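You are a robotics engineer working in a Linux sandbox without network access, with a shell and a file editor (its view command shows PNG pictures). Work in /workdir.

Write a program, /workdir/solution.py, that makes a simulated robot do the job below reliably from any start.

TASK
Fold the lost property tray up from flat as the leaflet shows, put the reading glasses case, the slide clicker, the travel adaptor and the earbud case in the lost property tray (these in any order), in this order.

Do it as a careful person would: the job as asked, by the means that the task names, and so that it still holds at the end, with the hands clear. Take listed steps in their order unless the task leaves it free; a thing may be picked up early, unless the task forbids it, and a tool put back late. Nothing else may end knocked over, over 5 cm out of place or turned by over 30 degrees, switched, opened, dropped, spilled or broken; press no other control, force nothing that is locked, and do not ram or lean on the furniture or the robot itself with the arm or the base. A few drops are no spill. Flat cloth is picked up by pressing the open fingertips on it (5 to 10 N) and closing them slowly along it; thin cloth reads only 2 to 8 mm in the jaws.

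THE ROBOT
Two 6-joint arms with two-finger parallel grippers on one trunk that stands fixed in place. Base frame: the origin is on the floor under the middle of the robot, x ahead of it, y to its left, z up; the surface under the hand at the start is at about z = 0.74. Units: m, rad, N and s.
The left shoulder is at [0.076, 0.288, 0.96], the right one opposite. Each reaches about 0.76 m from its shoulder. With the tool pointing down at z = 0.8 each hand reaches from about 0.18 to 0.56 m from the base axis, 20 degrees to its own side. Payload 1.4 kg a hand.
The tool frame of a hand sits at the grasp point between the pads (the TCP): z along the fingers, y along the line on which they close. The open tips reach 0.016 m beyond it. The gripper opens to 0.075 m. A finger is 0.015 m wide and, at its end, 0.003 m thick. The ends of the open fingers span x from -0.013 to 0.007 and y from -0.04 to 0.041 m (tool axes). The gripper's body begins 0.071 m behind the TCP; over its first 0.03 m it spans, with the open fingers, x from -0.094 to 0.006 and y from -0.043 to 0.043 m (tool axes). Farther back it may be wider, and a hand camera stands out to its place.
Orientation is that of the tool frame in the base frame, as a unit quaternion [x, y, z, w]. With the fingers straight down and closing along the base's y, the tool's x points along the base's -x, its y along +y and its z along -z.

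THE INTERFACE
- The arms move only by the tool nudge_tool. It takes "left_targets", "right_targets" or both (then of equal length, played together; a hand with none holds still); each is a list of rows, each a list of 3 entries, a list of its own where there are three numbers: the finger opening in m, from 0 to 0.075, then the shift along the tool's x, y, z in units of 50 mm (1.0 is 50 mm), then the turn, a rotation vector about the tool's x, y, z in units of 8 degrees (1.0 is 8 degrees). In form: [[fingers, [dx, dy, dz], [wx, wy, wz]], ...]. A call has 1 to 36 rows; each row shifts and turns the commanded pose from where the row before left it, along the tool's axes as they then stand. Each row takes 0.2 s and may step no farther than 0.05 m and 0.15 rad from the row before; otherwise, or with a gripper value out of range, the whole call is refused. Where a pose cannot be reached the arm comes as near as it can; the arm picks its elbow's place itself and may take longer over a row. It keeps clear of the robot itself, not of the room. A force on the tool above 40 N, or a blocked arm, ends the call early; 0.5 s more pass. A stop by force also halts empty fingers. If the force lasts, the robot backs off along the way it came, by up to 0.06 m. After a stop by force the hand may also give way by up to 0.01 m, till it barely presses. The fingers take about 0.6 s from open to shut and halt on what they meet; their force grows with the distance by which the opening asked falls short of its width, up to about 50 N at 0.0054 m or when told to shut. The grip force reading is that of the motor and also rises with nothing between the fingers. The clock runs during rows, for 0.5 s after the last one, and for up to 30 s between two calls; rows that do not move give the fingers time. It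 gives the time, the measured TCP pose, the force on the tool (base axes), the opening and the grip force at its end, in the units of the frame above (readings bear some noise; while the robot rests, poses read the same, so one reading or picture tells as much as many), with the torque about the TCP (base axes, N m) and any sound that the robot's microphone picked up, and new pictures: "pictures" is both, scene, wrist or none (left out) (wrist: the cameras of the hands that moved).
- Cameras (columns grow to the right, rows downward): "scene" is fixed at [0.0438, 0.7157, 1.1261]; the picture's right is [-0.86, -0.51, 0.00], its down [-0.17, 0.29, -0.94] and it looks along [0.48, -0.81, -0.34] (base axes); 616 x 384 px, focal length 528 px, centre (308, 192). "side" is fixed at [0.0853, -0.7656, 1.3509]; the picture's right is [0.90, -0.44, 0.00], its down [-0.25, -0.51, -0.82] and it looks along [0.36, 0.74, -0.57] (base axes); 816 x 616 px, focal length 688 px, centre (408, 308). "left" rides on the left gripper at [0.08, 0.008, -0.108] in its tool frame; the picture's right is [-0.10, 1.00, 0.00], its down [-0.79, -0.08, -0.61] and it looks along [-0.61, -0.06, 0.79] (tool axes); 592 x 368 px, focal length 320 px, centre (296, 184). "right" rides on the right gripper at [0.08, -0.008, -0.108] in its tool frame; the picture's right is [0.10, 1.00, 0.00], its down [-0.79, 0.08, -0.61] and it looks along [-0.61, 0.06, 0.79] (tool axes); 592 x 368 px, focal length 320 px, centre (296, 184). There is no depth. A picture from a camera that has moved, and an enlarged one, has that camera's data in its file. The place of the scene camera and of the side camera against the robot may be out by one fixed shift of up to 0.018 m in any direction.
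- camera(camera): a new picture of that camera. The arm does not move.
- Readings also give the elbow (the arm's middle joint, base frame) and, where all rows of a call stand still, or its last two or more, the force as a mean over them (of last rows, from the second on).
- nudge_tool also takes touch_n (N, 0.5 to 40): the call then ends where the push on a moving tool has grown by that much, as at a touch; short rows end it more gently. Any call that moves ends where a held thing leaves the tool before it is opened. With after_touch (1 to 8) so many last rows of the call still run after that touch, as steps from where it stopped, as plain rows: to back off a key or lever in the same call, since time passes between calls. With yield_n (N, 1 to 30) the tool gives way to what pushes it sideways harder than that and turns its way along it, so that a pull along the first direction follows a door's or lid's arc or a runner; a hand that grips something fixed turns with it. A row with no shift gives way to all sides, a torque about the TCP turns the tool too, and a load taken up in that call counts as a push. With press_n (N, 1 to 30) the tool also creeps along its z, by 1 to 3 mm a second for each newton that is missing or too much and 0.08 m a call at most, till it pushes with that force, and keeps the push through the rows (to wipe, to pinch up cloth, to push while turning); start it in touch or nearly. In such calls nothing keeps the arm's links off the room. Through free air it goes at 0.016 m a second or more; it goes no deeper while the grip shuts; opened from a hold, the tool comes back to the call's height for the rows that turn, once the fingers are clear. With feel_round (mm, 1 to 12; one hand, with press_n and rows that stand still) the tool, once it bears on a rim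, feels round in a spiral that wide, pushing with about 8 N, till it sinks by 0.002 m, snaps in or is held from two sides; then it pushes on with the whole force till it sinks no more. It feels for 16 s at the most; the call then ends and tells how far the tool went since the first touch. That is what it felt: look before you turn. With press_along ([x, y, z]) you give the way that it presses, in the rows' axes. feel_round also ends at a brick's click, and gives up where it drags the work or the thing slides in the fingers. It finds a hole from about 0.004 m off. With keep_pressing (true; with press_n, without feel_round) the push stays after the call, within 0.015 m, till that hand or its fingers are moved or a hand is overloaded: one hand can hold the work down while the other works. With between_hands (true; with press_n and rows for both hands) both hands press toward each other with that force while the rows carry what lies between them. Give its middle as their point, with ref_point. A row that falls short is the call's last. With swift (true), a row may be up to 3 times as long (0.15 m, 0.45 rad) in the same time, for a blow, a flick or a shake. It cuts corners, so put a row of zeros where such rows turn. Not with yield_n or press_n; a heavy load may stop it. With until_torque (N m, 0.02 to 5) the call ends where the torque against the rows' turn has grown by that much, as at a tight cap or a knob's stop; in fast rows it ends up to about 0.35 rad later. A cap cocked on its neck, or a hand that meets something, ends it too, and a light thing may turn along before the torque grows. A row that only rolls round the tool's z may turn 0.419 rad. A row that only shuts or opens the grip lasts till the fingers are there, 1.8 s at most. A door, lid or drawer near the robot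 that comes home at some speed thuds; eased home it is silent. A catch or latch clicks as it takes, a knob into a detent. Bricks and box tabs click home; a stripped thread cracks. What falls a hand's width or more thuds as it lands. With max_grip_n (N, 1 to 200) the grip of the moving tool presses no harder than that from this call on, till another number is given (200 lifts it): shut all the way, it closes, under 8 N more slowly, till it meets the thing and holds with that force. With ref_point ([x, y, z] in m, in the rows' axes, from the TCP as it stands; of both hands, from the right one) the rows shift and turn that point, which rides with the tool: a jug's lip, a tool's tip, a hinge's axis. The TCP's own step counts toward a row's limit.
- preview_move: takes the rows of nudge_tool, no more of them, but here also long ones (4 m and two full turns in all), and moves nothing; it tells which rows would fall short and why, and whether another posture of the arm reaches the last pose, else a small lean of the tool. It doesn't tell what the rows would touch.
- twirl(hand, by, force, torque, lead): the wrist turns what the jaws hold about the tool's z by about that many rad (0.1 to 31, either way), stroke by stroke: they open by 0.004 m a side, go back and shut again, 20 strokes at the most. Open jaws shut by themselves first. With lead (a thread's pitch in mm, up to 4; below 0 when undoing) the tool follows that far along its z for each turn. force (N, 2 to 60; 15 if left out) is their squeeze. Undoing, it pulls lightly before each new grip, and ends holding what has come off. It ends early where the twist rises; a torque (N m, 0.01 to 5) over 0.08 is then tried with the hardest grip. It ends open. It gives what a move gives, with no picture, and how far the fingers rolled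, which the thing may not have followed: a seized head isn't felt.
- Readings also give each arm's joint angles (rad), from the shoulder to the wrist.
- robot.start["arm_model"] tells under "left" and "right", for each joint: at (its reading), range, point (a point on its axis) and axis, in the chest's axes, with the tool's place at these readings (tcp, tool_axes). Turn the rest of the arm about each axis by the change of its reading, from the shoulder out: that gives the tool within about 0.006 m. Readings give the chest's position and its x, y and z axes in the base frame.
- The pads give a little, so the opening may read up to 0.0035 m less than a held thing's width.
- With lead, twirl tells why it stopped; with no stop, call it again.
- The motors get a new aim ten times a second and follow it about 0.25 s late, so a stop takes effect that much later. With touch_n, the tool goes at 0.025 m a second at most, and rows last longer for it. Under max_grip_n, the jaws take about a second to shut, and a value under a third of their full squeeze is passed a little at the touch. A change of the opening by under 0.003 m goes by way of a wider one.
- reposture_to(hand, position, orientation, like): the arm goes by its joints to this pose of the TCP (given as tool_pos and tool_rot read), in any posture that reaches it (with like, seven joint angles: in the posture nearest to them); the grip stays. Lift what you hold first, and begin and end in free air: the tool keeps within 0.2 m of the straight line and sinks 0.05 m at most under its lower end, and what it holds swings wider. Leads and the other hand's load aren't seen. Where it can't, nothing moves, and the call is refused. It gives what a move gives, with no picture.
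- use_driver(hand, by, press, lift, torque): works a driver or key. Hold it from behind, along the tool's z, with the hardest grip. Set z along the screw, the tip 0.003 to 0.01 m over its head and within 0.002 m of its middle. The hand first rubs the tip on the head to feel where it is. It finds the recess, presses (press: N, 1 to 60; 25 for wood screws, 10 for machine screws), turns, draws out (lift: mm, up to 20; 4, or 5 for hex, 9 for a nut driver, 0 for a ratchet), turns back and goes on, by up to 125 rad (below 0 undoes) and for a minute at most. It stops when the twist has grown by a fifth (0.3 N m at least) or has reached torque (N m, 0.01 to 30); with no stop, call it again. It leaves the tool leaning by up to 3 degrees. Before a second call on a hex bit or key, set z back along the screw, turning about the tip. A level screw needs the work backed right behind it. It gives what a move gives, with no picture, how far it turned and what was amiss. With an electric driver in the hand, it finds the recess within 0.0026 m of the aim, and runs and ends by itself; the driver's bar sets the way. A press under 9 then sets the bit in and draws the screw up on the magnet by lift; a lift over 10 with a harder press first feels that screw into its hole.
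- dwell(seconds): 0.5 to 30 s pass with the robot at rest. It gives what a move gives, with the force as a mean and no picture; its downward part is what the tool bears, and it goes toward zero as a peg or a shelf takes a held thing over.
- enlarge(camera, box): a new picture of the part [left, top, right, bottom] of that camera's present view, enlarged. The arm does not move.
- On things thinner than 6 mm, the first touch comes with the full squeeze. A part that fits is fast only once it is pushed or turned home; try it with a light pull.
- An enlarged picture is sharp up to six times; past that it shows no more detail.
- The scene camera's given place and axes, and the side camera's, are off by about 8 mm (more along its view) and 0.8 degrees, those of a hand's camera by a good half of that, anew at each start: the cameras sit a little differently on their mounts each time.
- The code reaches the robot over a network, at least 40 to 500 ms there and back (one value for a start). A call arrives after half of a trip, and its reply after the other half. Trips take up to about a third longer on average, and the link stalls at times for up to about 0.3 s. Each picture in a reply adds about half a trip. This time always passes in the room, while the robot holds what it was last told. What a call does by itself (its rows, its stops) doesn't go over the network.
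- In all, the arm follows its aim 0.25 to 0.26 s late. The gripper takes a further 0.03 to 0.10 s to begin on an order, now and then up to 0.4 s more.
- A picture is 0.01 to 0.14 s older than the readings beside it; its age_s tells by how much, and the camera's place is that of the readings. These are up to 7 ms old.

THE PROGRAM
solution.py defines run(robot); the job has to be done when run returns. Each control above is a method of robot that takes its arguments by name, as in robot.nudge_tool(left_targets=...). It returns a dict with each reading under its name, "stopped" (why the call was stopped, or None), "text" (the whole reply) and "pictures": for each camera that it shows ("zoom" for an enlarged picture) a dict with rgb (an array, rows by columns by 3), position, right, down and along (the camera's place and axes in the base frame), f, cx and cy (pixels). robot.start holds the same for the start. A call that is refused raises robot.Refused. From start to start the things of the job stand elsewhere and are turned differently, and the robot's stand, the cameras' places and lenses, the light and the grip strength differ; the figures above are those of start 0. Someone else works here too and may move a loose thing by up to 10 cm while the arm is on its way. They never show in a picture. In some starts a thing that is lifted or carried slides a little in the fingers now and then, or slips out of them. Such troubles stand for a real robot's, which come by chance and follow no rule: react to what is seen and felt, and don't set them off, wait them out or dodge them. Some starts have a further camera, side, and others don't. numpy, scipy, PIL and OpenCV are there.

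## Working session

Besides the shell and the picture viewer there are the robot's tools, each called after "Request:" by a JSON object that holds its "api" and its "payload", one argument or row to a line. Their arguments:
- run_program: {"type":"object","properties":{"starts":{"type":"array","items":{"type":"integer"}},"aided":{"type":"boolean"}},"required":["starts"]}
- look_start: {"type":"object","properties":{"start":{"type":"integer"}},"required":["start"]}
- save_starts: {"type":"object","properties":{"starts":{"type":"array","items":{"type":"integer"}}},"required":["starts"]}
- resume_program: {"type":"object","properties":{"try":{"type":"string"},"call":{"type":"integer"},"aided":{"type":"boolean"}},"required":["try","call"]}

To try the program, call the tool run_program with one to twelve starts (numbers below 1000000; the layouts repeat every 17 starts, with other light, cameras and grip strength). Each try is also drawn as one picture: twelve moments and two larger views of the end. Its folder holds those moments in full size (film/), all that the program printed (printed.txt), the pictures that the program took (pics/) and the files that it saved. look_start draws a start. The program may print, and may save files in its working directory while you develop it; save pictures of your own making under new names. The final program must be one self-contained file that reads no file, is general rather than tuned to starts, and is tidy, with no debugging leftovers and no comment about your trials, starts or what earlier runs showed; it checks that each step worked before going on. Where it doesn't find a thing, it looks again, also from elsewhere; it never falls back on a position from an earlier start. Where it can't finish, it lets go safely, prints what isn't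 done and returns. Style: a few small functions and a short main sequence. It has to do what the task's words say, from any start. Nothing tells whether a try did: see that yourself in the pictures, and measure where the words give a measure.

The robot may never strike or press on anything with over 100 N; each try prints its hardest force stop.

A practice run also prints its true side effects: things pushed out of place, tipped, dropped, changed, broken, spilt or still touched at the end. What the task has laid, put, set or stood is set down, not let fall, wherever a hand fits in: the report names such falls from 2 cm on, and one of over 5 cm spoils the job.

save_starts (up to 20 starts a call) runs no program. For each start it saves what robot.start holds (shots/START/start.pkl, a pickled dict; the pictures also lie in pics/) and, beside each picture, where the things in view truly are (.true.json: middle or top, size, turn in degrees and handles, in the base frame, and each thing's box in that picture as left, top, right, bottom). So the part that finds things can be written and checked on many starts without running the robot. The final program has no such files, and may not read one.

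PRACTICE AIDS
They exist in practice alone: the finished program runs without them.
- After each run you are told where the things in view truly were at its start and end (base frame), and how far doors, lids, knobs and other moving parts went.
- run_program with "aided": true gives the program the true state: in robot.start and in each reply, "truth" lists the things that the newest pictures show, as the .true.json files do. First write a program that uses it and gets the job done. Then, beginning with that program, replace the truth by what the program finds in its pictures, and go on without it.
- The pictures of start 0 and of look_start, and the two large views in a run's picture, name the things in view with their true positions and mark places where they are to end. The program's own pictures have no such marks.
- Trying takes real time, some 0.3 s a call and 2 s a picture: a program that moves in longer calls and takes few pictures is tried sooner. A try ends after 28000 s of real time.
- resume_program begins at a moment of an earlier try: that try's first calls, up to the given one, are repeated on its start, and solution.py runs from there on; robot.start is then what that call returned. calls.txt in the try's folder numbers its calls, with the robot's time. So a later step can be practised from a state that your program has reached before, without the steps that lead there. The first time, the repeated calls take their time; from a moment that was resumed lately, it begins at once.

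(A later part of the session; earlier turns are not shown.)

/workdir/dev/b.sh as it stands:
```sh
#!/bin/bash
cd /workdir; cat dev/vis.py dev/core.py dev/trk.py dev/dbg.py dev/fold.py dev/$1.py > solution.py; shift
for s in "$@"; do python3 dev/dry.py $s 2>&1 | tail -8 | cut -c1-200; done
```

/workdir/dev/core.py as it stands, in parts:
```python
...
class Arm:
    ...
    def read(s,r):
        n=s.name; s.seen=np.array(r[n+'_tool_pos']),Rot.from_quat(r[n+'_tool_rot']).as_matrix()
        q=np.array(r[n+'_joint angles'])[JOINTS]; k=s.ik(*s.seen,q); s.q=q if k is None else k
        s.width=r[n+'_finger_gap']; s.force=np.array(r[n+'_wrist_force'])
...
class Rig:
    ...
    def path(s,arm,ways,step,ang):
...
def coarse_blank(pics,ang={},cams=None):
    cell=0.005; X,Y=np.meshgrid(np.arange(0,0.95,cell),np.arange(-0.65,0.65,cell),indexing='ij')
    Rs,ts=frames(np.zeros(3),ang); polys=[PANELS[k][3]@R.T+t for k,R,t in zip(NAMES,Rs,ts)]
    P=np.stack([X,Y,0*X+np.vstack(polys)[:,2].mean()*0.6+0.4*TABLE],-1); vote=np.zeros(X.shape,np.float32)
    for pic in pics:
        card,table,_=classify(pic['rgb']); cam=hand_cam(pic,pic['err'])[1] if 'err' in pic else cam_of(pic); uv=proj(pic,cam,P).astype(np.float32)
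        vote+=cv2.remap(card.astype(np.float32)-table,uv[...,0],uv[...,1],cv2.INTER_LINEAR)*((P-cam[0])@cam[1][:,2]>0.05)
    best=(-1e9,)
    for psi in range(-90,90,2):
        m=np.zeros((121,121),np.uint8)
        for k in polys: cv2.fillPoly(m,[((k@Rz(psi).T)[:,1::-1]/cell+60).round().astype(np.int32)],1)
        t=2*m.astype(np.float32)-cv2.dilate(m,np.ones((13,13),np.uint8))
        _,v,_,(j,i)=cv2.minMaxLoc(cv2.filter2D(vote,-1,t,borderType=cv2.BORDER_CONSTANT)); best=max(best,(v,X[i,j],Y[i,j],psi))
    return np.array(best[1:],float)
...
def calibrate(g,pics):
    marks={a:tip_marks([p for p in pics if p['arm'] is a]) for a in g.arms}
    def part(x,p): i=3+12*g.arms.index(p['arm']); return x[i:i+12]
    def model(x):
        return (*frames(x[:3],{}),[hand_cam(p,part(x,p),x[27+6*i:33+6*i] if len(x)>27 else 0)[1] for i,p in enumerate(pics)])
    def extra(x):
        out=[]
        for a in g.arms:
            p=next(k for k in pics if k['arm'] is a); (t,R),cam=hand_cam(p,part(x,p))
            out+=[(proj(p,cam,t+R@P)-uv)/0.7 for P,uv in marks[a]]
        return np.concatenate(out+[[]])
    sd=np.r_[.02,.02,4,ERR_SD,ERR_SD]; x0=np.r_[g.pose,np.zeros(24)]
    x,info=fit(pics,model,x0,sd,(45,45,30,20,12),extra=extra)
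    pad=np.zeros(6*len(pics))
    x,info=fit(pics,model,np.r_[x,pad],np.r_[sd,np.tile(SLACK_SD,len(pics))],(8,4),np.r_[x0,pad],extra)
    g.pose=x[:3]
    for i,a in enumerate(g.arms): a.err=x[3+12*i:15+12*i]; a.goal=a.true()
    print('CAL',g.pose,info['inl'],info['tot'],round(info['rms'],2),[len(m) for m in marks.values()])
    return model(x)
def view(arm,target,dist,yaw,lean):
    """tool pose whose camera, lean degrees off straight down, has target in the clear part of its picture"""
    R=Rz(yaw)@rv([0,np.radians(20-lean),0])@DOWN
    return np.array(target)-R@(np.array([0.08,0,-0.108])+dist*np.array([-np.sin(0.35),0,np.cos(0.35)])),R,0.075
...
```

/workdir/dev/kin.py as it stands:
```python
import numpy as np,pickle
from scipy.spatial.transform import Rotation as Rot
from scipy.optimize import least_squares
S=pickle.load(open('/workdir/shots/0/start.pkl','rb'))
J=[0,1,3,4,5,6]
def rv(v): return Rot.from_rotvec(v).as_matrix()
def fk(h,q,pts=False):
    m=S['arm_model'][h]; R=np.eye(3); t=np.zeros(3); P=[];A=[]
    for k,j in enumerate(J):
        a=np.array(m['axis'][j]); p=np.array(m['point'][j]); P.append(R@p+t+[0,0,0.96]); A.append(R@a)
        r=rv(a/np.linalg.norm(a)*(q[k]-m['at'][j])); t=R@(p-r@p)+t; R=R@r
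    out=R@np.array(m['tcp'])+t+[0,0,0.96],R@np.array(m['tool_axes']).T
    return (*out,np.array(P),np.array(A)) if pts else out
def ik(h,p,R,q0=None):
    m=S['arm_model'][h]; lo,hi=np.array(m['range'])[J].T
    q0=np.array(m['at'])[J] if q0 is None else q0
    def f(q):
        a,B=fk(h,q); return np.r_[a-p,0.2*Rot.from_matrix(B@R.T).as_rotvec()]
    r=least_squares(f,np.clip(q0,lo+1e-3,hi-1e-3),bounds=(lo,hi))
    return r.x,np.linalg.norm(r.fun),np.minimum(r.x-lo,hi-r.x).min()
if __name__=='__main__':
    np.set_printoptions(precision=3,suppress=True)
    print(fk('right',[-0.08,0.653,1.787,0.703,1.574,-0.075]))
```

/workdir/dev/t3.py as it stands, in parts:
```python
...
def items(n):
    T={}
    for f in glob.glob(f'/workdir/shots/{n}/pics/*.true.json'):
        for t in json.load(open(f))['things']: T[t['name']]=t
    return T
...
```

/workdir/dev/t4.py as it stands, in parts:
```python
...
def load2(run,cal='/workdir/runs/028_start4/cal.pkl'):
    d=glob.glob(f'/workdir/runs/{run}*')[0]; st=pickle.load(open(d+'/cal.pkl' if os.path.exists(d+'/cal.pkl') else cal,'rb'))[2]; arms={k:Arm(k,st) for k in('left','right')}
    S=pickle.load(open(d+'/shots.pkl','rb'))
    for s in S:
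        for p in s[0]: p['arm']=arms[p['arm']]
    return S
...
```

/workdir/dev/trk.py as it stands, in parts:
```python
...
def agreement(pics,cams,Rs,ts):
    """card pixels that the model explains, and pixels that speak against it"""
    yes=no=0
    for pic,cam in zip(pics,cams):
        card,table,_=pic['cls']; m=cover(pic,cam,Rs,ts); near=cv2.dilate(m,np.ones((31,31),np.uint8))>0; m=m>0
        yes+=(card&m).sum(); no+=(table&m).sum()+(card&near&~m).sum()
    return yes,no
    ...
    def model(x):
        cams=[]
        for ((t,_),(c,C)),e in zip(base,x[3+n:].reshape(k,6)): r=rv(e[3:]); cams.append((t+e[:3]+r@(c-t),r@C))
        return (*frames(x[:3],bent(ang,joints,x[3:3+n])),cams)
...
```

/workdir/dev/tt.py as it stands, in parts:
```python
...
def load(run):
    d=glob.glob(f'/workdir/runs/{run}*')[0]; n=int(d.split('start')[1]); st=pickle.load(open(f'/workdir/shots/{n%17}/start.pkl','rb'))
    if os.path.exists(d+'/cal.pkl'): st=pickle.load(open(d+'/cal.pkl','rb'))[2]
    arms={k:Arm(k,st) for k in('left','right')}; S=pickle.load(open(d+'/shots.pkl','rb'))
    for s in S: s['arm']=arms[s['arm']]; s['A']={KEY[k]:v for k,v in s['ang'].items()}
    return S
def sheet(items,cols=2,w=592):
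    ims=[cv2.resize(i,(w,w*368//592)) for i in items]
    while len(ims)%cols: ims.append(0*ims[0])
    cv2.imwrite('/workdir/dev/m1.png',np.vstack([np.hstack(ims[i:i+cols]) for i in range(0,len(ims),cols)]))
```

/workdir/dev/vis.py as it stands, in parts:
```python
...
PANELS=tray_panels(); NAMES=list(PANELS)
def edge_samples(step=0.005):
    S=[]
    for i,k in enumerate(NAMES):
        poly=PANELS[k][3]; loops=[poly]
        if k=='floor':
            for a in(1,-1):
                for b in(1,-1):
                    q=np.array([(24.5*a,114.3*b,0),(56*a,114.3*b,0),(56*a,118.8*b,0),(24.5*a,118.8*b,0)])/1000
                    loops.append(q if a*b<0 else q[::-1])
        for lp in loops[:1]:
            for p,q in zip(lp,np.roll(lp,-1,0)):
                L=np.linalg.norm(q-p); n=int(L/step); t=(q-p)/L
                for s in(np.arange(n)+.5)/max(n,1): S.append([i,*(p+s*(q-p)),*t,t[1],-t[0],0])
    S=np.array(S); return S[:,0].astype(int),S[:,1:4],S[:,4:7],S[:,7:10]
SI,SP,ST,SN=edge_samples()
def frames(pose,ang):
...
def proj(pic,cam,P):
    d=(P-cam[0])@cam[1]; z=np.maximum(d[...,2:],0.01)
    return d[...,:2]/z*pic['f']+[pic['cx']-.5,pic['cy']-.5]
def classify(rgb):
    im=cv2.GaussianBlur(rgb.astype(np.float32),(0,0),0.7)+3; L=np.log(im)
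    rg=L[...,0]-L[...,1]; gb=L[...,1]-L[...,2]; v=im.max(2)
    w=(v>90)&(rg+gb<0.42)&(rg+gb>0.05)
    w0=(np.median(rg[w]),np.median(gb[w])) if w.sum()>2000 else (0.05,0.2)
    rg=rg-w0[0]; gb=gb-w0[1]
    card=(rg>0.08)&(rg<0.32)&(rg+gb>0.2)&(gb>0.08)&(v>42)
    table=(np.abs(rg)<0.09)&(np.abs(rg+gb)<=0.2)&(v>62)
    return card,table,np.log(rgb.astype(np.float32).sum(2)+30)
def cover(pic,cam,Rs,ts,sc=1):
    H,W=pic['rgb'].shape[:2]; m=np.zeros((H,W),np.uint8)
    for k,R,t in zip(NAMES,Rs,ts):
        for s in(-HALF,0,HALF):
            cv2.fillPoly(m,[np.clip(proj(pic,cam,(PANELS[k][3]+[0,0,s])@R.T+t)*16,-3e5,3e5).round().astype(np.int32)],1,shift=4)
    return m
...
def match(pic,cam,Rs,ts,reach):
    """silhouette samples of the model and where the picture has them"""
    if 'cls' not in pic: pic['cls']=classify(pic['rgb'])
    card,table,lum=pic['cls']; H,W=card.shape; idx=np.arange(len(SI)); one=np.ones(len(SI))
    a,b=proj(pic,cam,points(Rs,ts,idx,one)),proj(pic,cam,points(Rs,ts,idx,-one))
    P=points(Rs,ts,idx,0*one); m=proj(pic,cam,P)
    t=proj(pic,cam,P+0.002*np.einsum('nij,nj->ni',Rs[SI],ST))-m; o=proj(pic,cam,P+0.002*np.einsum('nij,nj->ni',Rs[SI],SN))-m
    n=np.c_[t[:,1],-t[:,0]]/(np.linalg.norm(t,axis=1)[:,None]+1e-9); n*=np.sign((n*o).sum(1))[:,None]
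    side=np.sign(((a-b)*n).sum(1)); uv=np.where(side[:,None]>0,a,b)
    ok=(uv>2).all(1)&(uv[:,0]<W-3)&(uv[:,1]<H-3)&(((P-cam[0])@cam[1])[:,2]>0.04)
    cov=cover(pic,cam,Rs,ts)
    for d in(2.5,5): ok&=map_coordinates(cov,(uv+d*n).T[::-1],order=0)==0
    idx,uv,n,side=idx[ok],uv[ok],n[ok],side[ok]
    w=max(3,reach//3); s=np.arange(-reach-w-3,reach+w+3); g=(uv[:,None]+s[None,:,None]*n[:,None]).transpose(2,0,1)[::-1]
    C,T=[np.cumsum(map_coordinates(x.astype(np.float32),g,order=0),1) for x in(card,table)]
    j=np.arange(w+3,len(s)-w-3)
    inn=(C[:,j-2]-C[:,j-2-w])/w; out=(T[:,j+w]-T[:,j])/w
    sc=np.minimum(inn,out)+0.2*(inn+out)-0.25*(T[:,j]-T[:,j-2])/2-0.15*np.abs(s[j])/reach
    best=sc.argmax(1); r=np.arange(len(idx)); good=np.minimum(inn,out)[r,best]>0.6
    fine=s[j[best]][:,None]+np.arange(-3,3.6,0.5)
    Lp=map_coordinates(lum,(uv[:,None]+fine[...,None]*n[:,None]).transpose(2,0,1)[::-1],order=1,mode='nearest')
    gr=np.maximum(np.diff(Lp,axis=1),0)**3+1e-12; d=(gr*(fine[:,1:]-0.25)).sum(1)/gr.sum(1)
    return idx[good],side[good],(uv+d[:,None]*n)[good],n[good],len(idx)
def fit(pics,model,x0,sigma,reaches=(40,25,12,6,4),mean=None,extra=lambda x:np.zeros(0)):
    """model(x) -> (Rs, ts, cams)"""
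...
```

```bash
cd /workdir; cat runs/040_start12/log.txt | cut -c1-220; ls runs/040_start12; cat dev/t4.py dev/t5.py dev/t7.py dev/t3.py dev/t6.py
```

```text
CAL [ 0.476  -0.0433  2.1234] 1391 1668 0.13 [2, 2]
CKPT cal 13
drag [ 0.39 -0.04  0.  ] [ 0.399 -0.04  -0.135]
  seen 0.1/0.0 miss 0.019 [ 0.398 -0.041  0.24 ]  tray 3,-0,2 -1
iL 0/61/11 0/61/10 6/61/8 12/60/12 24/52/15 35/52/11
  seen 12.8/11.8 miss 0.022 [ 0.397 -0.038  0.111]  tray 4,-1,2 -1
  seen 0.5/0.0 miss 0.023 [ 0.398 -0.037 -0.317]  tray 3,-1,2 -1
iR -0/61/5 -0/61/14 5/60/13 11/60/9 18/53/4 32/52/10
  seen 12.3/10.6 miss 0.022 [ 0.399 -0.04  -0.371]  tray 2,-2,2 -1
STOP the force on the tool passed i []
drag [ 0.385 -0.04   0.   ] [ 0.39  -0.038 -0.468]
  seen -1.3/0.1 miss 0.022 [ 0.39  -0.038 -0.348]  tray 3,-2,1 -1
F 62 0/59/0 0/53/10 10/52/9 19/52/14 7/39/0
  seen 3.5/6.8 miss 0.027 [ 0.396 -0.041  0.104]  tray 3,1,1 -0 
F 62 7/59/0 7/52/13 16/51/10 26/51/8 36/50/11 46/50/9 56/49/11 64/49/12
  seen 30.7/29.4 miss 0.018 [ 0.402 -0.039  0.317]  tray 2,-1,1 -0
drag [ 0.385  -0.0391  0.    ] [ 0.39  -0.038 -0.014]
  seen 30.0/29.3 miss 0.018 [ 0.389 -0.037 -0.05 ]  tray 3,-2,1 0 
STOP the arm was blocked; the comma []
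STOP the arm was blocked; the comma []
F 62 29/63/14 42/60/9 55/51/4 61/43/14 75/40/6 c126/8/6 c127/2/27 129/2/50 top147/3/50
F done 80.59357344514721
drag [ 0.407  -0.0332  0.    ] [ 0.393 -0.035 -0.519]
drag [ 0.407  -0.0347  0.    ] [ 0.392 -0.035 -0.614]
drag [ 0.407  -0.0346  0.    ] [ 0.391 -0.036 -0.793]
  seen 16.2/0.0 miss 0.060 [ 0.391 -0.051 -0.957]  tray 2,14,1 -0
drag [ 0.407 -0.04   0.   ] [ 0.392 -0.034 -0.74 ]
drag [ 0.407 -0.034  0.   ] [ 0.391 -0.035 -0.87 ]
drag [ 0.407  -0.0351  0.    ] [ 0.393 -0.038 -0.989]
  seen 24.9/0.1 miss 0.058 [ 0.392 -0.051 -1.024]  tray 3,13,1 0 
drag [ 0.407 -0.04   0.   ] [ 0.395 -0.035 -0.783]
drag [ 0.407  -0.0349  0.    ] [ 0.395 -0.036 -0.937]
drag [ 0.407  -0.0362  0.    ] [ 0.394 -0.036 -0.939]
  seen 12.0/0.1 miss 0.057 [ 0.393 -0.05  -1.12 ]  tray 2,14,1 0 
drag [ 0.407 -0.04   0.   ] [ 0.394 -0.036 -1.057]
drag [ 0.407  -0.0363  0.    ] [ 0.395 -0.037 -1.159]
drag [ 0.407  -0.0367  0.    ] [ 0.394 -0.036 -1.22 ]
  seen 13.2/0.1 miss 0.059 [ 0.393 -0.05  -1.335]  tray 2,13,1 -1
drag [ 0.407 -0.04   0.   ] [ 0.393 -0.036 -1.27 ]
drag [ 0.407  -0.0356  0.    ] [ 0.393 -0.037 -1.337]
drag [ 0.407  -0.0372  0.    ] [ 0.394 -0.036 -1.286]
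  seen 30.6/0.1 miss 0.070 [ 0.395 -0.051 -1.569]  tray 0,14,1 -0
N 52 0/49/1 0/0/22
drag [ 0.407 -0.04   0.   ] [ 0.387 -0.039 -1.447]
drag [ 0.407  -0.0395  0.    ] [ 0.395 -0.047 -1.253]
drag [ 0.407 -0.04   0.   ] [ 0.395 -0.047 -1.265]
  seen 12.8/0.1 miss 0.061 [ 0.394 -0.053 -1.13 ]  tray 1,13,1 0 
N 52 0/49/1 0/19/0 c0/0/7 c0/0/6
drag [ 0.407 -0.04   0.   ] [ 0.39  -0.042 -1.059]
drag [ 0.407 -0.04   0.   ] [ 0.395 -0.046 -1.262]
drag [ 0.407 -0.04   0.   ] [ 0.394 -0.048 -1.322]
SEARCH 0.074 0.075
SEARCH 0.071 0.07
  seen 29.3/0.1 miss 0.070 [ 0.394 -0.049 -1.294]  tray 1,10,1 0 
drag [ 0.407 -0.04   0.   ] [ 0.395 -0.05  -1.18 ]
drag [ 0.407 -0.04   0.   ] [ 0.396 -0.048 -0.396]
drag [ 0.407 -0.04   0.   ] [ 0.395 -0.052 -0.348]
SEARCH 0.074 0.072
  seen 28.7/0.1 miss 0.069 [ 0.394 -0.056 -1.648]  tray -1,16,1 -
drag [ 0.407 -0.04   0.   ] [ 0.397 -0.05  -1.337]
SEARCH 0.073 0.07
  seen 31.2/0.1 miss 0.070 [ 0.396 -0.048 -1.408]  tray -1,11,1 -
N 52 0/48/1 0/24/0 0/0/23
SEARCH 0.071 0.076
drag [ 0.407 -0.04   0.   ] [ 0.393 -0.049 -0.481]
SEARCH 0.07 0.071
drag [ 0.407 -0.04   0.   ] [ 0.393 -0.045 -0.596]
drag [ 0.407 -0.04   0.   ] [ 0.391 -0.053 -0.802]
SEARCH 0.085 0.086
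SEARCH 0.078 0.076
  seen 17.0/0.1 miss 0.076 [ 0.39  -0.043 -0.157]  tray -1,5,1 -2
wall
cal.pkl
calls.txt
film
film.png
log.txt
pics
printed.txt
shots.pkl
solution.py
exec(open('/workdir/dev/tt.py').read())
def load2(run,cal='/workdir/runs/028_start4/cal.pkl'):
    d=glob.glob(f'/workdir/runs/{run}*')[0]; st=pickle.load(open(d+'/cal.pkl' if os.path.exists(d+'/cal.pkl') else cal,'rb'))[2]; arms={k:Arm(k,st) for k in('left','right')}
    S=pickle.load(open(d+'/shots.pkl','rb'))
    for s in S:
        for p in s[0]: p['arm']=arms[p['arm']]
    return S
if __name__=='__main__':
    S=load2(sys.argv[1]); out=[]
    for i in map(int,sys.argv[2:]):
        pics,pose,ang,tr=S[i][:4]
        for p in pics:
            cam=hand_cam(p,p['err'])[1]; Rs,ts=frames(pose,ang); out.append(draw(p,cam,Rs,ts,match(p,cam,Rs,ts,4)))
    sheet(out,2,520)
import sys; A=sys.argv; sys.argv=A[:1]; __name__='x'; exec(open('/workdir/dev/t4.py').read()); np.set_printoptions(precision=1,suppress=True)
S=load2(A[1]); ang=S[int(A[2])-1][2]; pose=S[int(A[2])-1][1]; out=[]; a=1
for i,(pics,p0,_,tr,*_) in list(enumerate(S))[int(A[2]):int(A[3])]:
    t=time.time()
    miss,pose,ang,info,(Rs,ts,cams),x=refine(pics,pose,ang,[[('wall',a)]],[(k,) for k in(0,15,30,50,75)])
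    if ang['wall',1]>64: a=-1
    print(i,len(pics),round(miss,3),pose*[1e3,1e3,1],{k:(round(ang.get(KEY[k],0)),round(v)) for k,v in tr.items() if abs(v)>2 or abs(ang.get(KEY[k],0))>2},round(time.time()-t,1))
    if str(i) in A[4:]: out+=[draw(p,c,Rs,ts,match(p,c,Rs,ts,4)) for p,c in zip(pics,cams)]
if out: sheet(out,2,520)
import sys; A=sys.argv; sys.argv=A[:1]; __name__='x'; exec(open('/workdir/dev/t4.py').read()); np.set_printoptions(precision=2,suppress=True)
for run,idx in(('040',(1,3,5,7,10,15,18,19,24)),('039',(1,2,9,10))):
  S=load2(run)
  for i in idx:
    pics,pose,ang,tr=S[i][:4]
    for p in pics:
        im=cv2.GaussianBlur(p['rgb'].astype(np.float32),(0,0),0.7)+3; L=np.log(im); rg=L[...,0]-L[...,1]; gb=L[...,1]-L[...,2]; v=im.max(2)
        m=cv2.erode(cover(p,hand_cam(p,p['err'])[1],*frames(pose,ang)),np.ones((15,15),np.uint8))>0; m&=(v>55)&(rg>0.12); w=(v>90)&(rg+gb<0.42)&(rg+gb>0.05)&~m
        print(run,i,p['arm'].name[0],'card',np.percentile(rg[m],[2,10,50,90]),np.percentile(gb[m],[2,50,98]),np.percentile(v[m],[5,50,95]).round(),'table',w.sum(),np.percentile(rg[w],[50,98]),np.median(gb[w]).round(2),np.median(v[w]).round())
exec(open('/workdir/dev/t2.py').read().split('for psi in')[0])
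np.set_printoptions(precision=2,suppress=True); L,R=g.arms; print(L.lo,L.hi)
g.pose=np.array([0.42,0,0.]); P=Edge(g,L,(0.0765,0.095),(1,0),'')
for w in(P(0.014,0.07,-2.4,0.075),P(0.014,0.03,-2.4,0.075),P(0.014,0.003,-2.4,0.075,down=24,M=-0.7)): print(L.joints(w[0],w[1],L.at,-9,w[3]))
P=Edge(g,L,(-0.0765,0.095),(-1,0),'')
for r in(30,38,42,46): w=P(0.003,0.003,r,0,0.002,14,0.7); print(r,L.joints(w[0],w[1],L.at,-9,w[3]))
import json
def items(n):
    T={}
    for f in glob.glob(f'/workdir/shots/{n}/pics/*.true.json'):
        for t in json.load(open(f))['things']: T[t['name']]=t
    return T
def outline(t):
    a,b=np.array(t['size'][:2])/2; s=np.linspace(-1,1,9); Q=np.r_[np.c_[a*s,0*s+b],np.c_[a*s,0*s-b],np.c_[0*s+a,b*s],np.c_[0*s-a,b*s]]
    return Q@Rz(t['yaw'])[:2,:2].T+t['centre'][:2]
poly=np.array([(129,120),(124,167),(111,191),(73,191),(70,236)])/1e3; poly=np.r_[poly,poly[::-1]*[-1,1]]; poly=np.r_[poly,poly[::-1]*[1,-1]]
def clear(pose,Q):
    B=(poly@Rz(pose[2])[:2,:2].T+pose[:2]).astype(np.float32); return min(-cv2.pointPolygonTest(B,(float(q[0]),float(q[1])),True) for q in Q)
if __name__=='__main__':
  for n in range(17):
    T=items(n); t=T['lost property tray']; p=np.r_[t['centre'][:2],t['yaw']%180-90]; s=1 if p[1]+0.003*p[2]>0 else -1
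    q=np.array([np.clip(p[0],0.38,0.415),s*np.clip(s*p[1],0.03,0.07),s*np.clip(s*p[2],0,8)])
    out=[]
    for k,v in T.items():
        if 'tray' in k: continue
        Q=outline(v); c0=clear(p,Q); c=min(clear(p+(q-p)*f,Q) for f in np.linspace(0,1,9))
        if c<0.03: out.append(f'{k.split()[0]} {c0*1e3:.0f}->{c*1e3:.0f}')
    print(n,p,q,len([k for k in T if 'tray' not in k]),out)
__name__='x'; exec(open('/workdir/dev/vis.py').read()); import glob,json; src=open('/workdir/dev/t3.py').read(); exec(src[src.index('def items'):])
for n in range(17):
    T=items(n); t=T['lost property tray']; p=np.r_[t['centre'][:2],t['yaw']%180-90]; q=np.array([0.385,np.clip(p[1],-0.05,0.05),0]); out=[]
    for k,v in T.items():
        if 'tray' in k: continue
        Q=outline(v); c=min(clear(p+(q-p)*f,Q) for f in np.linspace(0,1,9)); l=np.array(v['centre'][:2])-q[:2]
        out.append(f"{k.split()[0][:3]}({v['centre'][0]:.2f},{v['centre'][1]:.2f},{v['yaw']:.0f}){c*1e3:.0f}")
    print(n,p.round(2).tolist(),*sorted(out))
```

View /workdir/start0/pics/000_side.png

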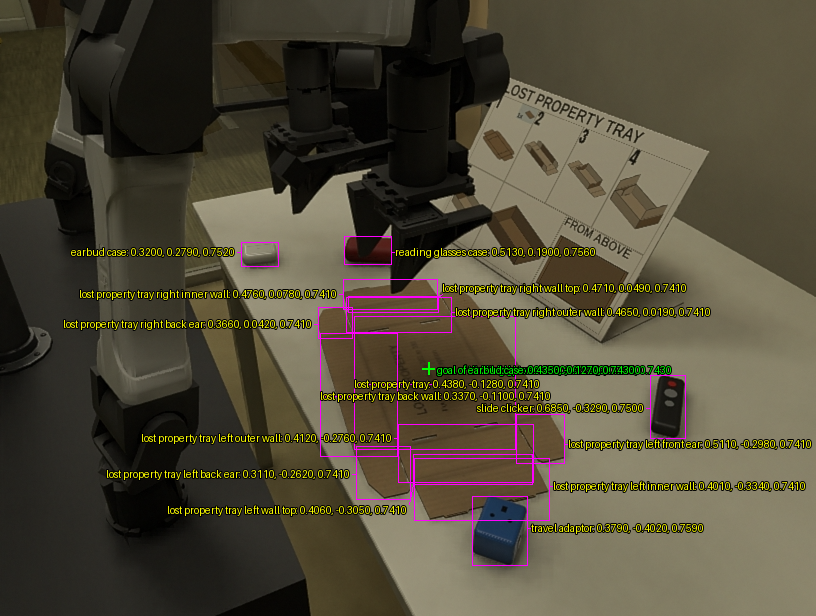

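```bash
cd /workdir; cat dev/tt.py; python3 dev/t4.py 040 15 19
```

```text
import sys,os,pickle,glob,time; os.makedirs('/tmp/dry',exist_ok=True)
G={}; src=''.join(open(f'/workdir/dev/{f}.py').read() for f in('vis','core','trk')); exec(src,G); globals().update(G)
KEY={'F':('wall',1),'N':('wall',-1)}
for s,b in(('L',1),('R',-1)):
    KEY.update({'o'+s:('outer',b),'t'+s:('top',b),'i'+s:('inner',b),'eF'+s:('ear',1,b),'eN'+s:('ear',-1,b)})
def load(run):
    d=glob.glob(f'/workdir/runs/{run}*')[0]; n=int(d.split('start')[1]); st=pickle.load(open(f'/workdir/shots/{n%17}/start.pkl','rb'))
    if os.path.exists(d+'/cal.pkl'): st=pickle.load(open(d+'/cal.pkl','rb'))[2]
    arms={k:Arm(k,st) for k in('left','right')}; S=pickle.load(open(d+'/shots.pkl','rb'))
    for s in S: s['arm']=arms[s['arm']]; s['A']={KEY[k]:v for k,v in s['ang'].items()}
    return S
def sheet(items,cols=2,w=592):
    ims=[cv2.resize(i,(w,w*368//592)) for i in items]
    while len(ims)%cols: ims.append(0*ims[0])
    cv2.imwrite('/workdir/dev/m1.png',np.vstack([np.hstack(ims[i:i+cols]) for i in range(0,len(ims),cols)]))
```

View /workdir/dev/m1.png

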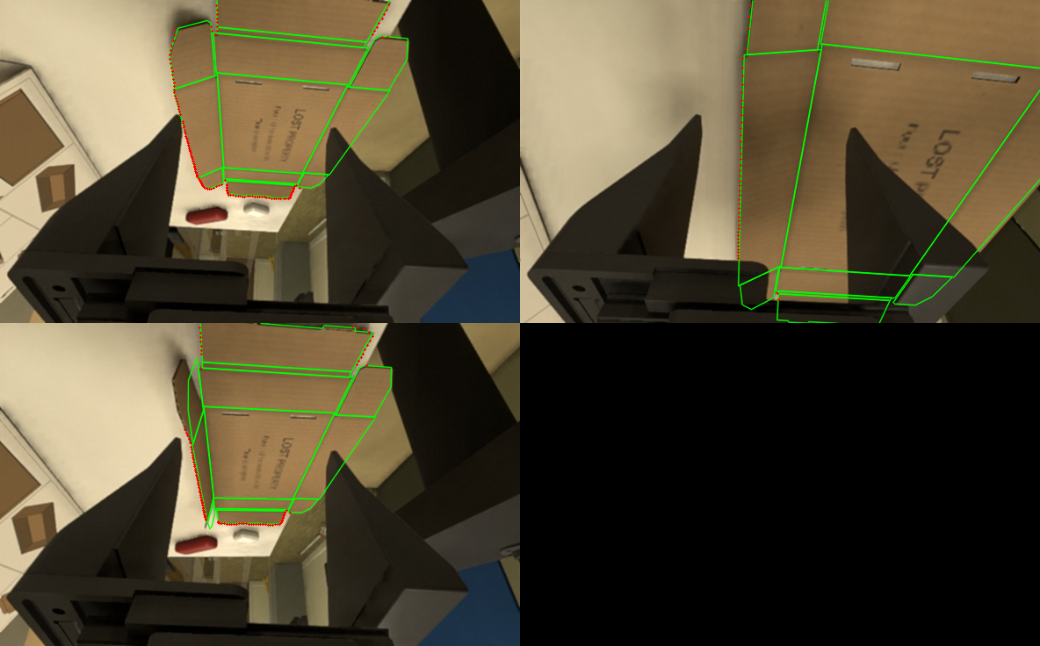

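```bash
cd /workdir; cp -r dev /tmp/dev_bak1; python3 - <<'E'
import re
s=open('dev/vis.py').read()
a=s.index('def classify'); b=s.index('def cover')
s=s[:a]+'''def tints(rgb):
    im=cv2.GaussianBlur(rgb.astype(np.float32),(0,0),0.7)+3; L=np.log(im)
    return L[...,0]-L[...,1],L[...,1]-L[...,2],im.max(2)
def card_tint(rgb):
    rg,gb,v=tints(rgb); w=(v>90)&(rg+gb<0.42)&(rg+gb>0.05)
    return np.array([0.16,0.22])+((np.median(rg[w]),np.median(gb[w])) if w.sum()>2000 else (0.05,0.2))
def classify(pic):
    if 'cls' not in pic:
        known=getattr(pic.get('arm'),'tint',None); rg,gb,v=tints(pic['rgb']); t=card_tint(pic['rgb']) if known is None else known
        rg,gb=rg-t[0],gb-t[1]; low=-0.08 if known is None else -0.05
        card=(rg>low)&(rg<0.18)&(rg+gb>-0.18)&(gb>-0.14)&(v>42); back=~card&(rg<low)&(v>62)
        if known is not None: back=(back|(v<42))&~pic['arm'].blind
        pic['cls']=card,back,np.log(pic['rgb'].astype(np.float32).sum(2)+30),rg
    return pic['cls']
'''+s[b:]
s=s.replace('''    if 'cls' not in pic: pic['cls']=classify(pic['rgb'])
    card,table,lum=pic['cls']; H,W=card.shape; idx=np.arange(len(SI)); one=np.ones(len(SI))''','''    card,table,lum,_=classify(pic); H,W=card.shape; idx=np.arange(len(SI)); one=np.ones(len(SI))''')
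s=s.replace("gr=np.maximum(np.diff(Lp,axis=1),0)**3+1e-12","gr=np.maximum(np.diff(Lp,axis=1)*np.sign(Lp[:,-1:]-Lp[:,:1]+0.1),0)**3+1e-12")
s=s.replace('''    return idx[good],side[good],(uv+d[:,None]*n)[good],n[good],len(idx)
''','''    found=[idx[good],side[good],(uv+d[:,None]*n)[good],n[good]]
    return (*map(np.concatenate,zip(found,*slots(pic,cam,Rs,ts,reach))),len(idx))
def slots(pic,cam,Rs,ts,reach):
    """where the picture has the floor's slots"""
    card,back,_,rg=classify(pic); H,W=card.shape; hidden=cover(pic,cam,Rs,ts,1); r=min(reach+2,20)
    for i in range(len(SI)-4,len(SI)):
        box=lambda x,y:proj(pic,cam,(SP[i]+np.array([(x,y,HALF),(-x,y,HALF),(-x,-y,HALF),(x,-y,HALF)]))@Rs[0].T+ts[0])
        inner,outer=box(0.0157,0.0022),box(0.021,0.0045); lo=np.floor(outer.min(0)).astype(int); hi=np.ceil(outer.max(0)).astype(int)+1; mid=inner.mean(0)
        if (lo<r).any() or (hi>[W-r,H-r]).any() or map_coordinates(hidden,inner.T[::-1],order=0).any(): continue
        masks=[cv2.resize(cv2.fillPoly(np.zeros(4*(hi-lo)[::-1],np.float32),[((q-lo+0.375)*4).round().astype(np.int32)],1),None,fx=0.25,fy=0.25,interpolation=cv2.INTER_AREA) for q in(inner,outer)]
        if masks[0].sum()<20: continue
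        ring=masks[1]-masks[0]; part=np.s_[lo[1]-r:hi[1]+r,lo[0]-r:hi[0]+r]
        score=cv2.matchTemplate(np.clip(-rg[part],0,0.16).astype(np.float32),masks[0]/masks[0].sum()-ring/ring.sum(),cv2.TM_CCORR)
        score*=cv2.matchTemplate(card[part].astype(np.float32),ring/ring.sum(),cv2.TM_CCORR)>0.6
        if score.max()<0.04: continue
        w=np.maximum(score-0.85*score.max(),0); at=mid-r+[(w*k).sum()/w.sum() for k in np.indices(w.shape)[::-1]]
        yield np.full(8,i),np.ones(8),np.tile(at,(8,1)),np.tile(np.eye(2),(4,1))
''')
s=s.replace("def cover(pic,cam,Rs,ts,sc=1):","def cover(pic,cam,Rs,ts,first=0):").replace("for k,R,t in zip(NAMES,Rs,ts):\n        for s in(-HALF","for k,R,t in list(zip(NAMES,Rs,ts))[first:]:\n        for s in(-HALF")
a=s.index('def edge_samples'); b=s.index('SI,SP,ST,SN=')
s=s[:a]+'''def edge_samples(step=0.005):
    S=[]
    for i,k in enumerate(NAMES):
        poly=PANELS[k][3]
        for p,q in zip(poly,np.roll(poly,-1,0)):
            L=np.linalg.norm(q-p); n=int(L/step); t=(q-p)/L
            for s in(np.arange(n)+.5)/max(n,1): S.append([i,*(p+s*(q-p)),*t,t[1],-t[0],0])
    S+=[[0,0.0402*a,0.1165*b,0,1,0,0,0,1,0] for a in(1,-1) for b in(1,-1)]
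    S=np.array(S); return S[:,0].astype(int),S[:,1:4],S[:,4:7],S[:,7:10]
'''+s[b:]
open('dev/vis.py','w').write(s)
s=open('dev/core.py').read()
s=s.replace("card,table,_=classify(pic['rgb']); cam=","card,table=classify(pic)[:2]; cam=")
s=s.replace("    return model(x)\n","    learn_looks(g.arms,pics,*model(x))\n")
s=s.replace("def view(","""def learn_looks(arms,pics,Rs,ts,cams):
    \"\"\"the card's tint in each hand's camera, and the part of its picture that the open gripper fills\"\"\"
    for a in arms:
        mine=[(p,c) for p,c in zip(pics,cams) if p['arm'] is a]
        a.tint=np.median(np.concatenate([np.dstack(tints(p['rgb'])[:2])[(cover(p,c,Rs,ts)>0)&classify(p)[0]] for p,c in mine]),axis=0)
        a.blind=cv2.dilate((np.max([tints(p['rgb'])[2] for p,_ in mine],axis=0)<100).astype(np.uint8),np.ones((9,9),np.uint8))>0
def view(""",1)
open('dev/core.py','w').write(s)
s=open('dev/trk.py').read()
s=s.replace("card,table,_=pic['cls']","card,table=classify(pic)[:2]")
open('dev/trk.py','w').write(s)
E
cat dev/dry.py; cat runs/040_start12/calls.txt | head -16 | cut -c1-100; ls runs/040_start12/pics | head -40 | tr '\n' ' '
```

```text
"""kinematic dry run of solution.py: python3 dev/dry.py START"""
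import sys,json,glob,pickle,os; sys.path.insert(0,'/workdir/dev')
from kin import *
class Fake:
    class Refused(Exception): pass
    def __init__(s,n):
        s.start=pickle.load(open(f'/workdir/shots/{n}/start.pkl','rb')); T={}
        for f in glob.glob(f'/workdir/shots/{n}/pics/*.true.json'):
            for t in json.load(open(f))['things']: T[t['name']]=t
        s.start['truth']=list(T.values()); s.r=dict(s.start); s.n=0
        s.P={h:(np.array(s.r[h+'_tool_pos']),Rot.from_quat(s.r[h+'_tool_rot']).as_matrix()) for h in('left','right')}
        s.q={h:np.array(s.r[h+'_joint angles'])[J] for h in s.P}
    def nudge_tool(s,**kw):
        s.n+=1; bad=[]; n=max(len(kw.get(h+'_targets',[])) for h in s.P); dmin=9
        for i in range(n):
            for h in s.P:
                if h+'_targets' not in kw: continue
                g,d,w=kw[h+'_targets'][i]; p,R=s.P[h]
                p=p+R@np.array(d)*0.05; R=R@rv(np.array(w)*np.radians(8)); s.P[h]=p,R
                if np.any(d) or np.any(w):
                    s.q[h],e,m=ik(h,p,R,s.q[h])
                    if e>1e-3 or m<0.03: bad.append((h,i,round(e,3),round(m,2),s.q[h].round(2).tolist()))
                s.r[h+'_tool_pos']=list(p); s.r[h+'_tool_rot']=list(Rot.from_matrix(R).as_quat()); s.r[h+'_finger_gap']=g
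                s.r[h+'_joint angles']=list(np.insert(s.q[h],2,0))
            A=[]
            for h in s.P:
                p,R,P,_=fk(h,s.q[h],True)
                loc=np.array([[0,0,0],[-0.02,0,-0.07],[-0.07,0,-0.07],[-0.044,0,-0.11],[-0.044,0,-0.16],[0.08,0,-0.108]])
                A.append((np.vstack([p+loc@R.T,P[3],P[4]]),np.array([0.01,0.045,0.045,0.035,0.04,0.02,0.05,0.05])))
            D=np.linalg.norm(A[0][0][:,None]-A[1][0][None],axis=2)-A[0][1][:,None]-A[1][1][None]; dmin=min(dmin,D.min())
        if bad: print('call',s.n,'REACH',bad[0],len(bad))
        if dmin<0.05: print('call',s.n,'CLOSE',round(dmin,3))
        s.r['text']=''; return dict(s.r,pictures={k:dict(v) for k,v in s.start['pictures'].items()})
    def __getattr__(s,k):
        def f(**kw):
            s.n+=1; r=dict(s.r); r['pictures']=dict(s.start['pictures'],zoom=s.start['pictures']['scene']); r['text']=''; return r
        return f
src=open('/workdir/solution.py').read(); os.makedirs('/tmp/dry',exist_ok=True); os.chdir('/tmp/dry')
G={}; exec(src,G); G['calibrate']=lambda g,p:None; G['run'](Fake(int(sys.argv[1]))); print('dry done')
1 2.2 s nudge_tool
2 4.9 s nudge_tool
3 7.2 s nudge_tool
4 9.6 s nudge_tool
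5 11.9 s nudge_tool
6 14.6 s nudge_tool
7 17.2 s nudge_tool
8 19.4 s nudge_tool
9 21.8 s nudge_tool
10 24.1 s nudge_tool
11 26.5 s nudge_tool
12 29.2 s nudge_tool
13 31.4 s nudge_tool
14 34.9 s nudge_tool
15 36.8 s nudge_tool
16 37.6 s nudge_tool
000_left.json 000_left.png 000_right.json 000_right.png 000_scene.json 000_scene.png 000_side.json 000_side.png 002_left.json 002_left.png 003_left.json 003_left.png 005_left.json 005_left.png 006_left.json 006_left.png 007_left.json 007_left.png 010_right.json 010_right.png 011_right.json 011_right.png 013_right.json 013_right.png 014_right.json 014_right.png 015_right.json 015_right.png 030_right.json 030_right.png 033_left.json 033_left.png 036_left.json 036_left.png 060_left.json 060_left.png 063_left.json 063_left.png 066_right.json 066_right.png 
```

```bash
cd /workdir; python3 - <<'E'
s=open('dev/t4.py').read()
s=s.replace("    return S\n","""    saved=pickle.load(open(d+'/cal.pkl' if os.path.exists(d+'/cal.pkl') else cal,'rb'))[1]
    for (k,a),sv in zip(arms.items(),saved):
        if 'tint' in sv: a.tint,a.blind=sv['tint'],sv['blind']; continue
        ims=[cv2.imread(f)[...,::-1] for f in sorted(glob.glob(d+f'/pics/0[01]*_{k}.png'))[1:]]
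        a.tint=np.median(np.concatenate([np.dstack(tints(i)[:2])[classify({'rgb':i})[0]] for i in ims]),axis=0)
        a.blind=cv2.dilate((np.max([tints(i)[2] for i in ims],axis=0)<100).astype(np.uint8),np.ones((9,9),np.uint8))>0
    return S
""")
open('dev/t4.py','w').write(s)
E
python3 dev/t5.py 040 9 28 15 19 22 | cut -c1-200
```

```text
9 1 0.025 [391.2 -38.8  -0.5] {'iL': (12, 12), 'iR': (13, 11)} 0.3
10 1 0.026 [390.8 -36.6  -0.2] {'iL': (13, 12), 'iR': (13, 11)} 0.2
11 2 0.02 [390.  -38.   -0.3] {'iL': (13, 12), 'iR': (13, 11)} 0.4
12 1 0.026 [397.9 -39.4  -0. ] {'iL': (13, 12), 'F': (7, 7), 'iR': (14, 11)} 0.2
13 2 0.02 [396.5 -38.6   0.2] {'iL': (16, 12), 'F': (17, 7), 'iR': (15, 11)} 0.3
14 1 0.025 [402.1 -37.3   0.4] {'iL': (14, 12), 'F': (30, 29), 'iR': (15, 11)} 0.2
15 2 0.018 [402.7 -38.4   0.4] {'iL': (13, 12), 'F': (32, 29), 'iR': (16, 11)} 0.4
16 1 0.023 [392.1 -37.   -0. ] {'iL': (14, 12), 'F': (35, 29), 'iR': (14, 11)} 0.2
17 1 0.023 [389.  -35.5   0.2] {'iL': (13, 12), 'F': (30, 29), 'iR': (14, 11)} 0.2
18 2 0.017 [390.  -38.4   0. ] {'iL': (13, 12), 'F': (31, 29), 'iR': (13, 11)} 0.4
19 1 0.033 [395.  -33.    0.1] {'iL': (12, 12), 'eFL': (0, -10), 'F': (80, 80), 'iR': (15, 11), 'eFR': (-10, -10)} 0.2
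20 1 0.028 [391.1 -35.4  -0.4] {'iL': (11, 12), 'eFL': (0, -10), 'eNR': (3, 0), 'F': (80, 79), 'iR': (15, 11), 'eFR': (-10, -10)} 0.2
21 1 0.029 [390.2 -35.7  -0.6] {'iL': (12, 12), 'eFL': (0, -10), 'eNR': (2, 0), 'F': (80, 79), 'iR': (16, 11), 'eFR': (-10, -10)} 0.2
22 1 0.028 [388.7 -36.5  -0.8] {'iL': (12, 12), 'eFL': (0, -10), 'eNR': (3, 0), 'F': (80, 79), 'iR': (16, 11), 'eFR': (-10, -10)} 0.2
23 1 0.022 [389.3 -36.3  -0.8] {'iL': (12, 12), 'eFL': (0, -10), 'F': (80, 79), 'iR': (16, 11), 'eFR': (-10, -10)} 0.2
24 2 0.018 [388.5 -33.6  -0.5] {'iL': (12, 12), 'eFL': (0, -10), 'F': (80, 79), 'iR': (15, 11), 'eFR': (-10, -10)} 0.4
25 1 0.03 [389.7 -35.2  -0.7] {'iL': (12, 12), 'eFL': (0, -10), 'F': (80, 79), 'iR': (16, 11), 'eFR': (-10, -10)} 0.2
26 1 0.027 [388.4 -36.1  -0.9] {'iL': (12, 12), 'eFL': (0, -10), 'eNR': (2, 0), 'F': (80, 79), 'iR': (15, 11), 'eFR': (-10, -10)} 0.2
27 1 0.029 [391.1 -36.8  -0.9] {'iL': (13, 12), 'eFL': (0, -10), 'eNR': (3, 0), 'F': (80, 79), 'iR': (14, 11), 'eFR': (-10, -10)} 0.2
```

View /workdir/dev/m1.png

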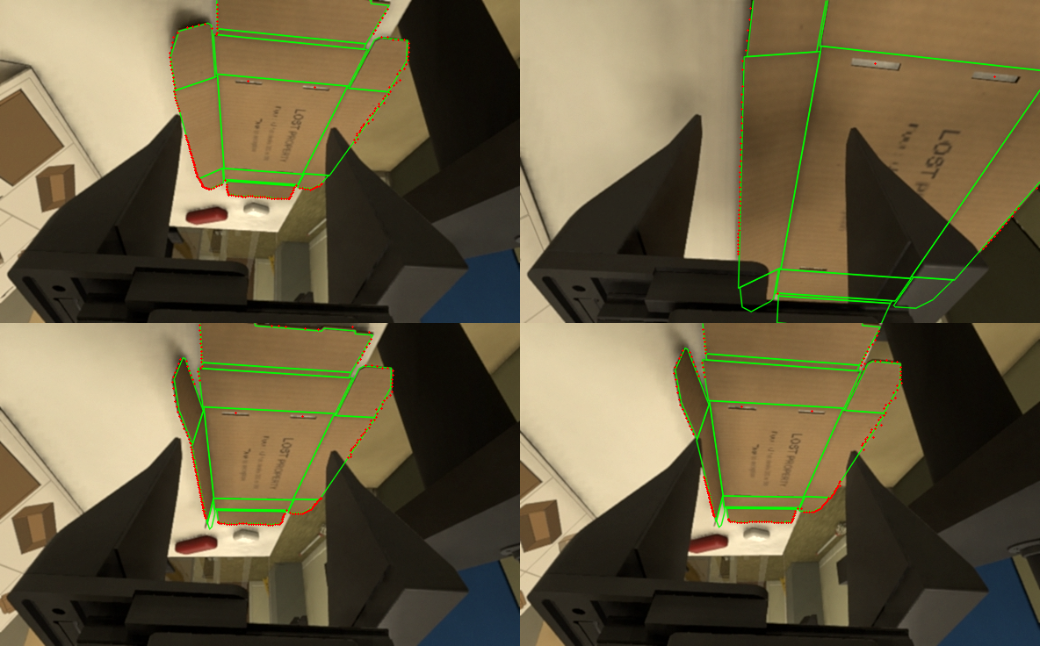

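```bash
cd /workdir; python3 dev/t5.py 040 12 14 13 | cut -c1-200; cat > dev/t8.py <<'E'
import sys; A=sys.argv; sys.argv=A[:1]; __name__='x'; exec(open('/workdir/dev/t4.py').read())
S=load2(A[1]); m=cv2.imread('/workdir/dev/m1.png'); out=[]
for p in S[int(A[2])][0]:
    c,b=classify(p)[:2]; im=p['rgb'][...,::-1].copy(); im[c]=im[c]//2+np.uint8([0,0,120]); im[b]=im[b]//2+np.uint8([120,0,0]); out.append(im)
sheet(out,2,520); cv2.imwrite('/workdir/dev/m1.png',np.vstack([m,cv2.imread('/workdir/dev/m1.png')]))
E
python3 dev/t8.py 040 13
```

```text
12 1 0.027 [397.7 -39.7  -0.1] {'iL': (13, 12), 'F': (5, 7), 'iR': (14, 11)} 0.2
13 2 0.02 [396.5 -38.6   0.2] {'iL': (16, 12), 'F': (18, 7), 'iR': (15, 11)} 0.3
```

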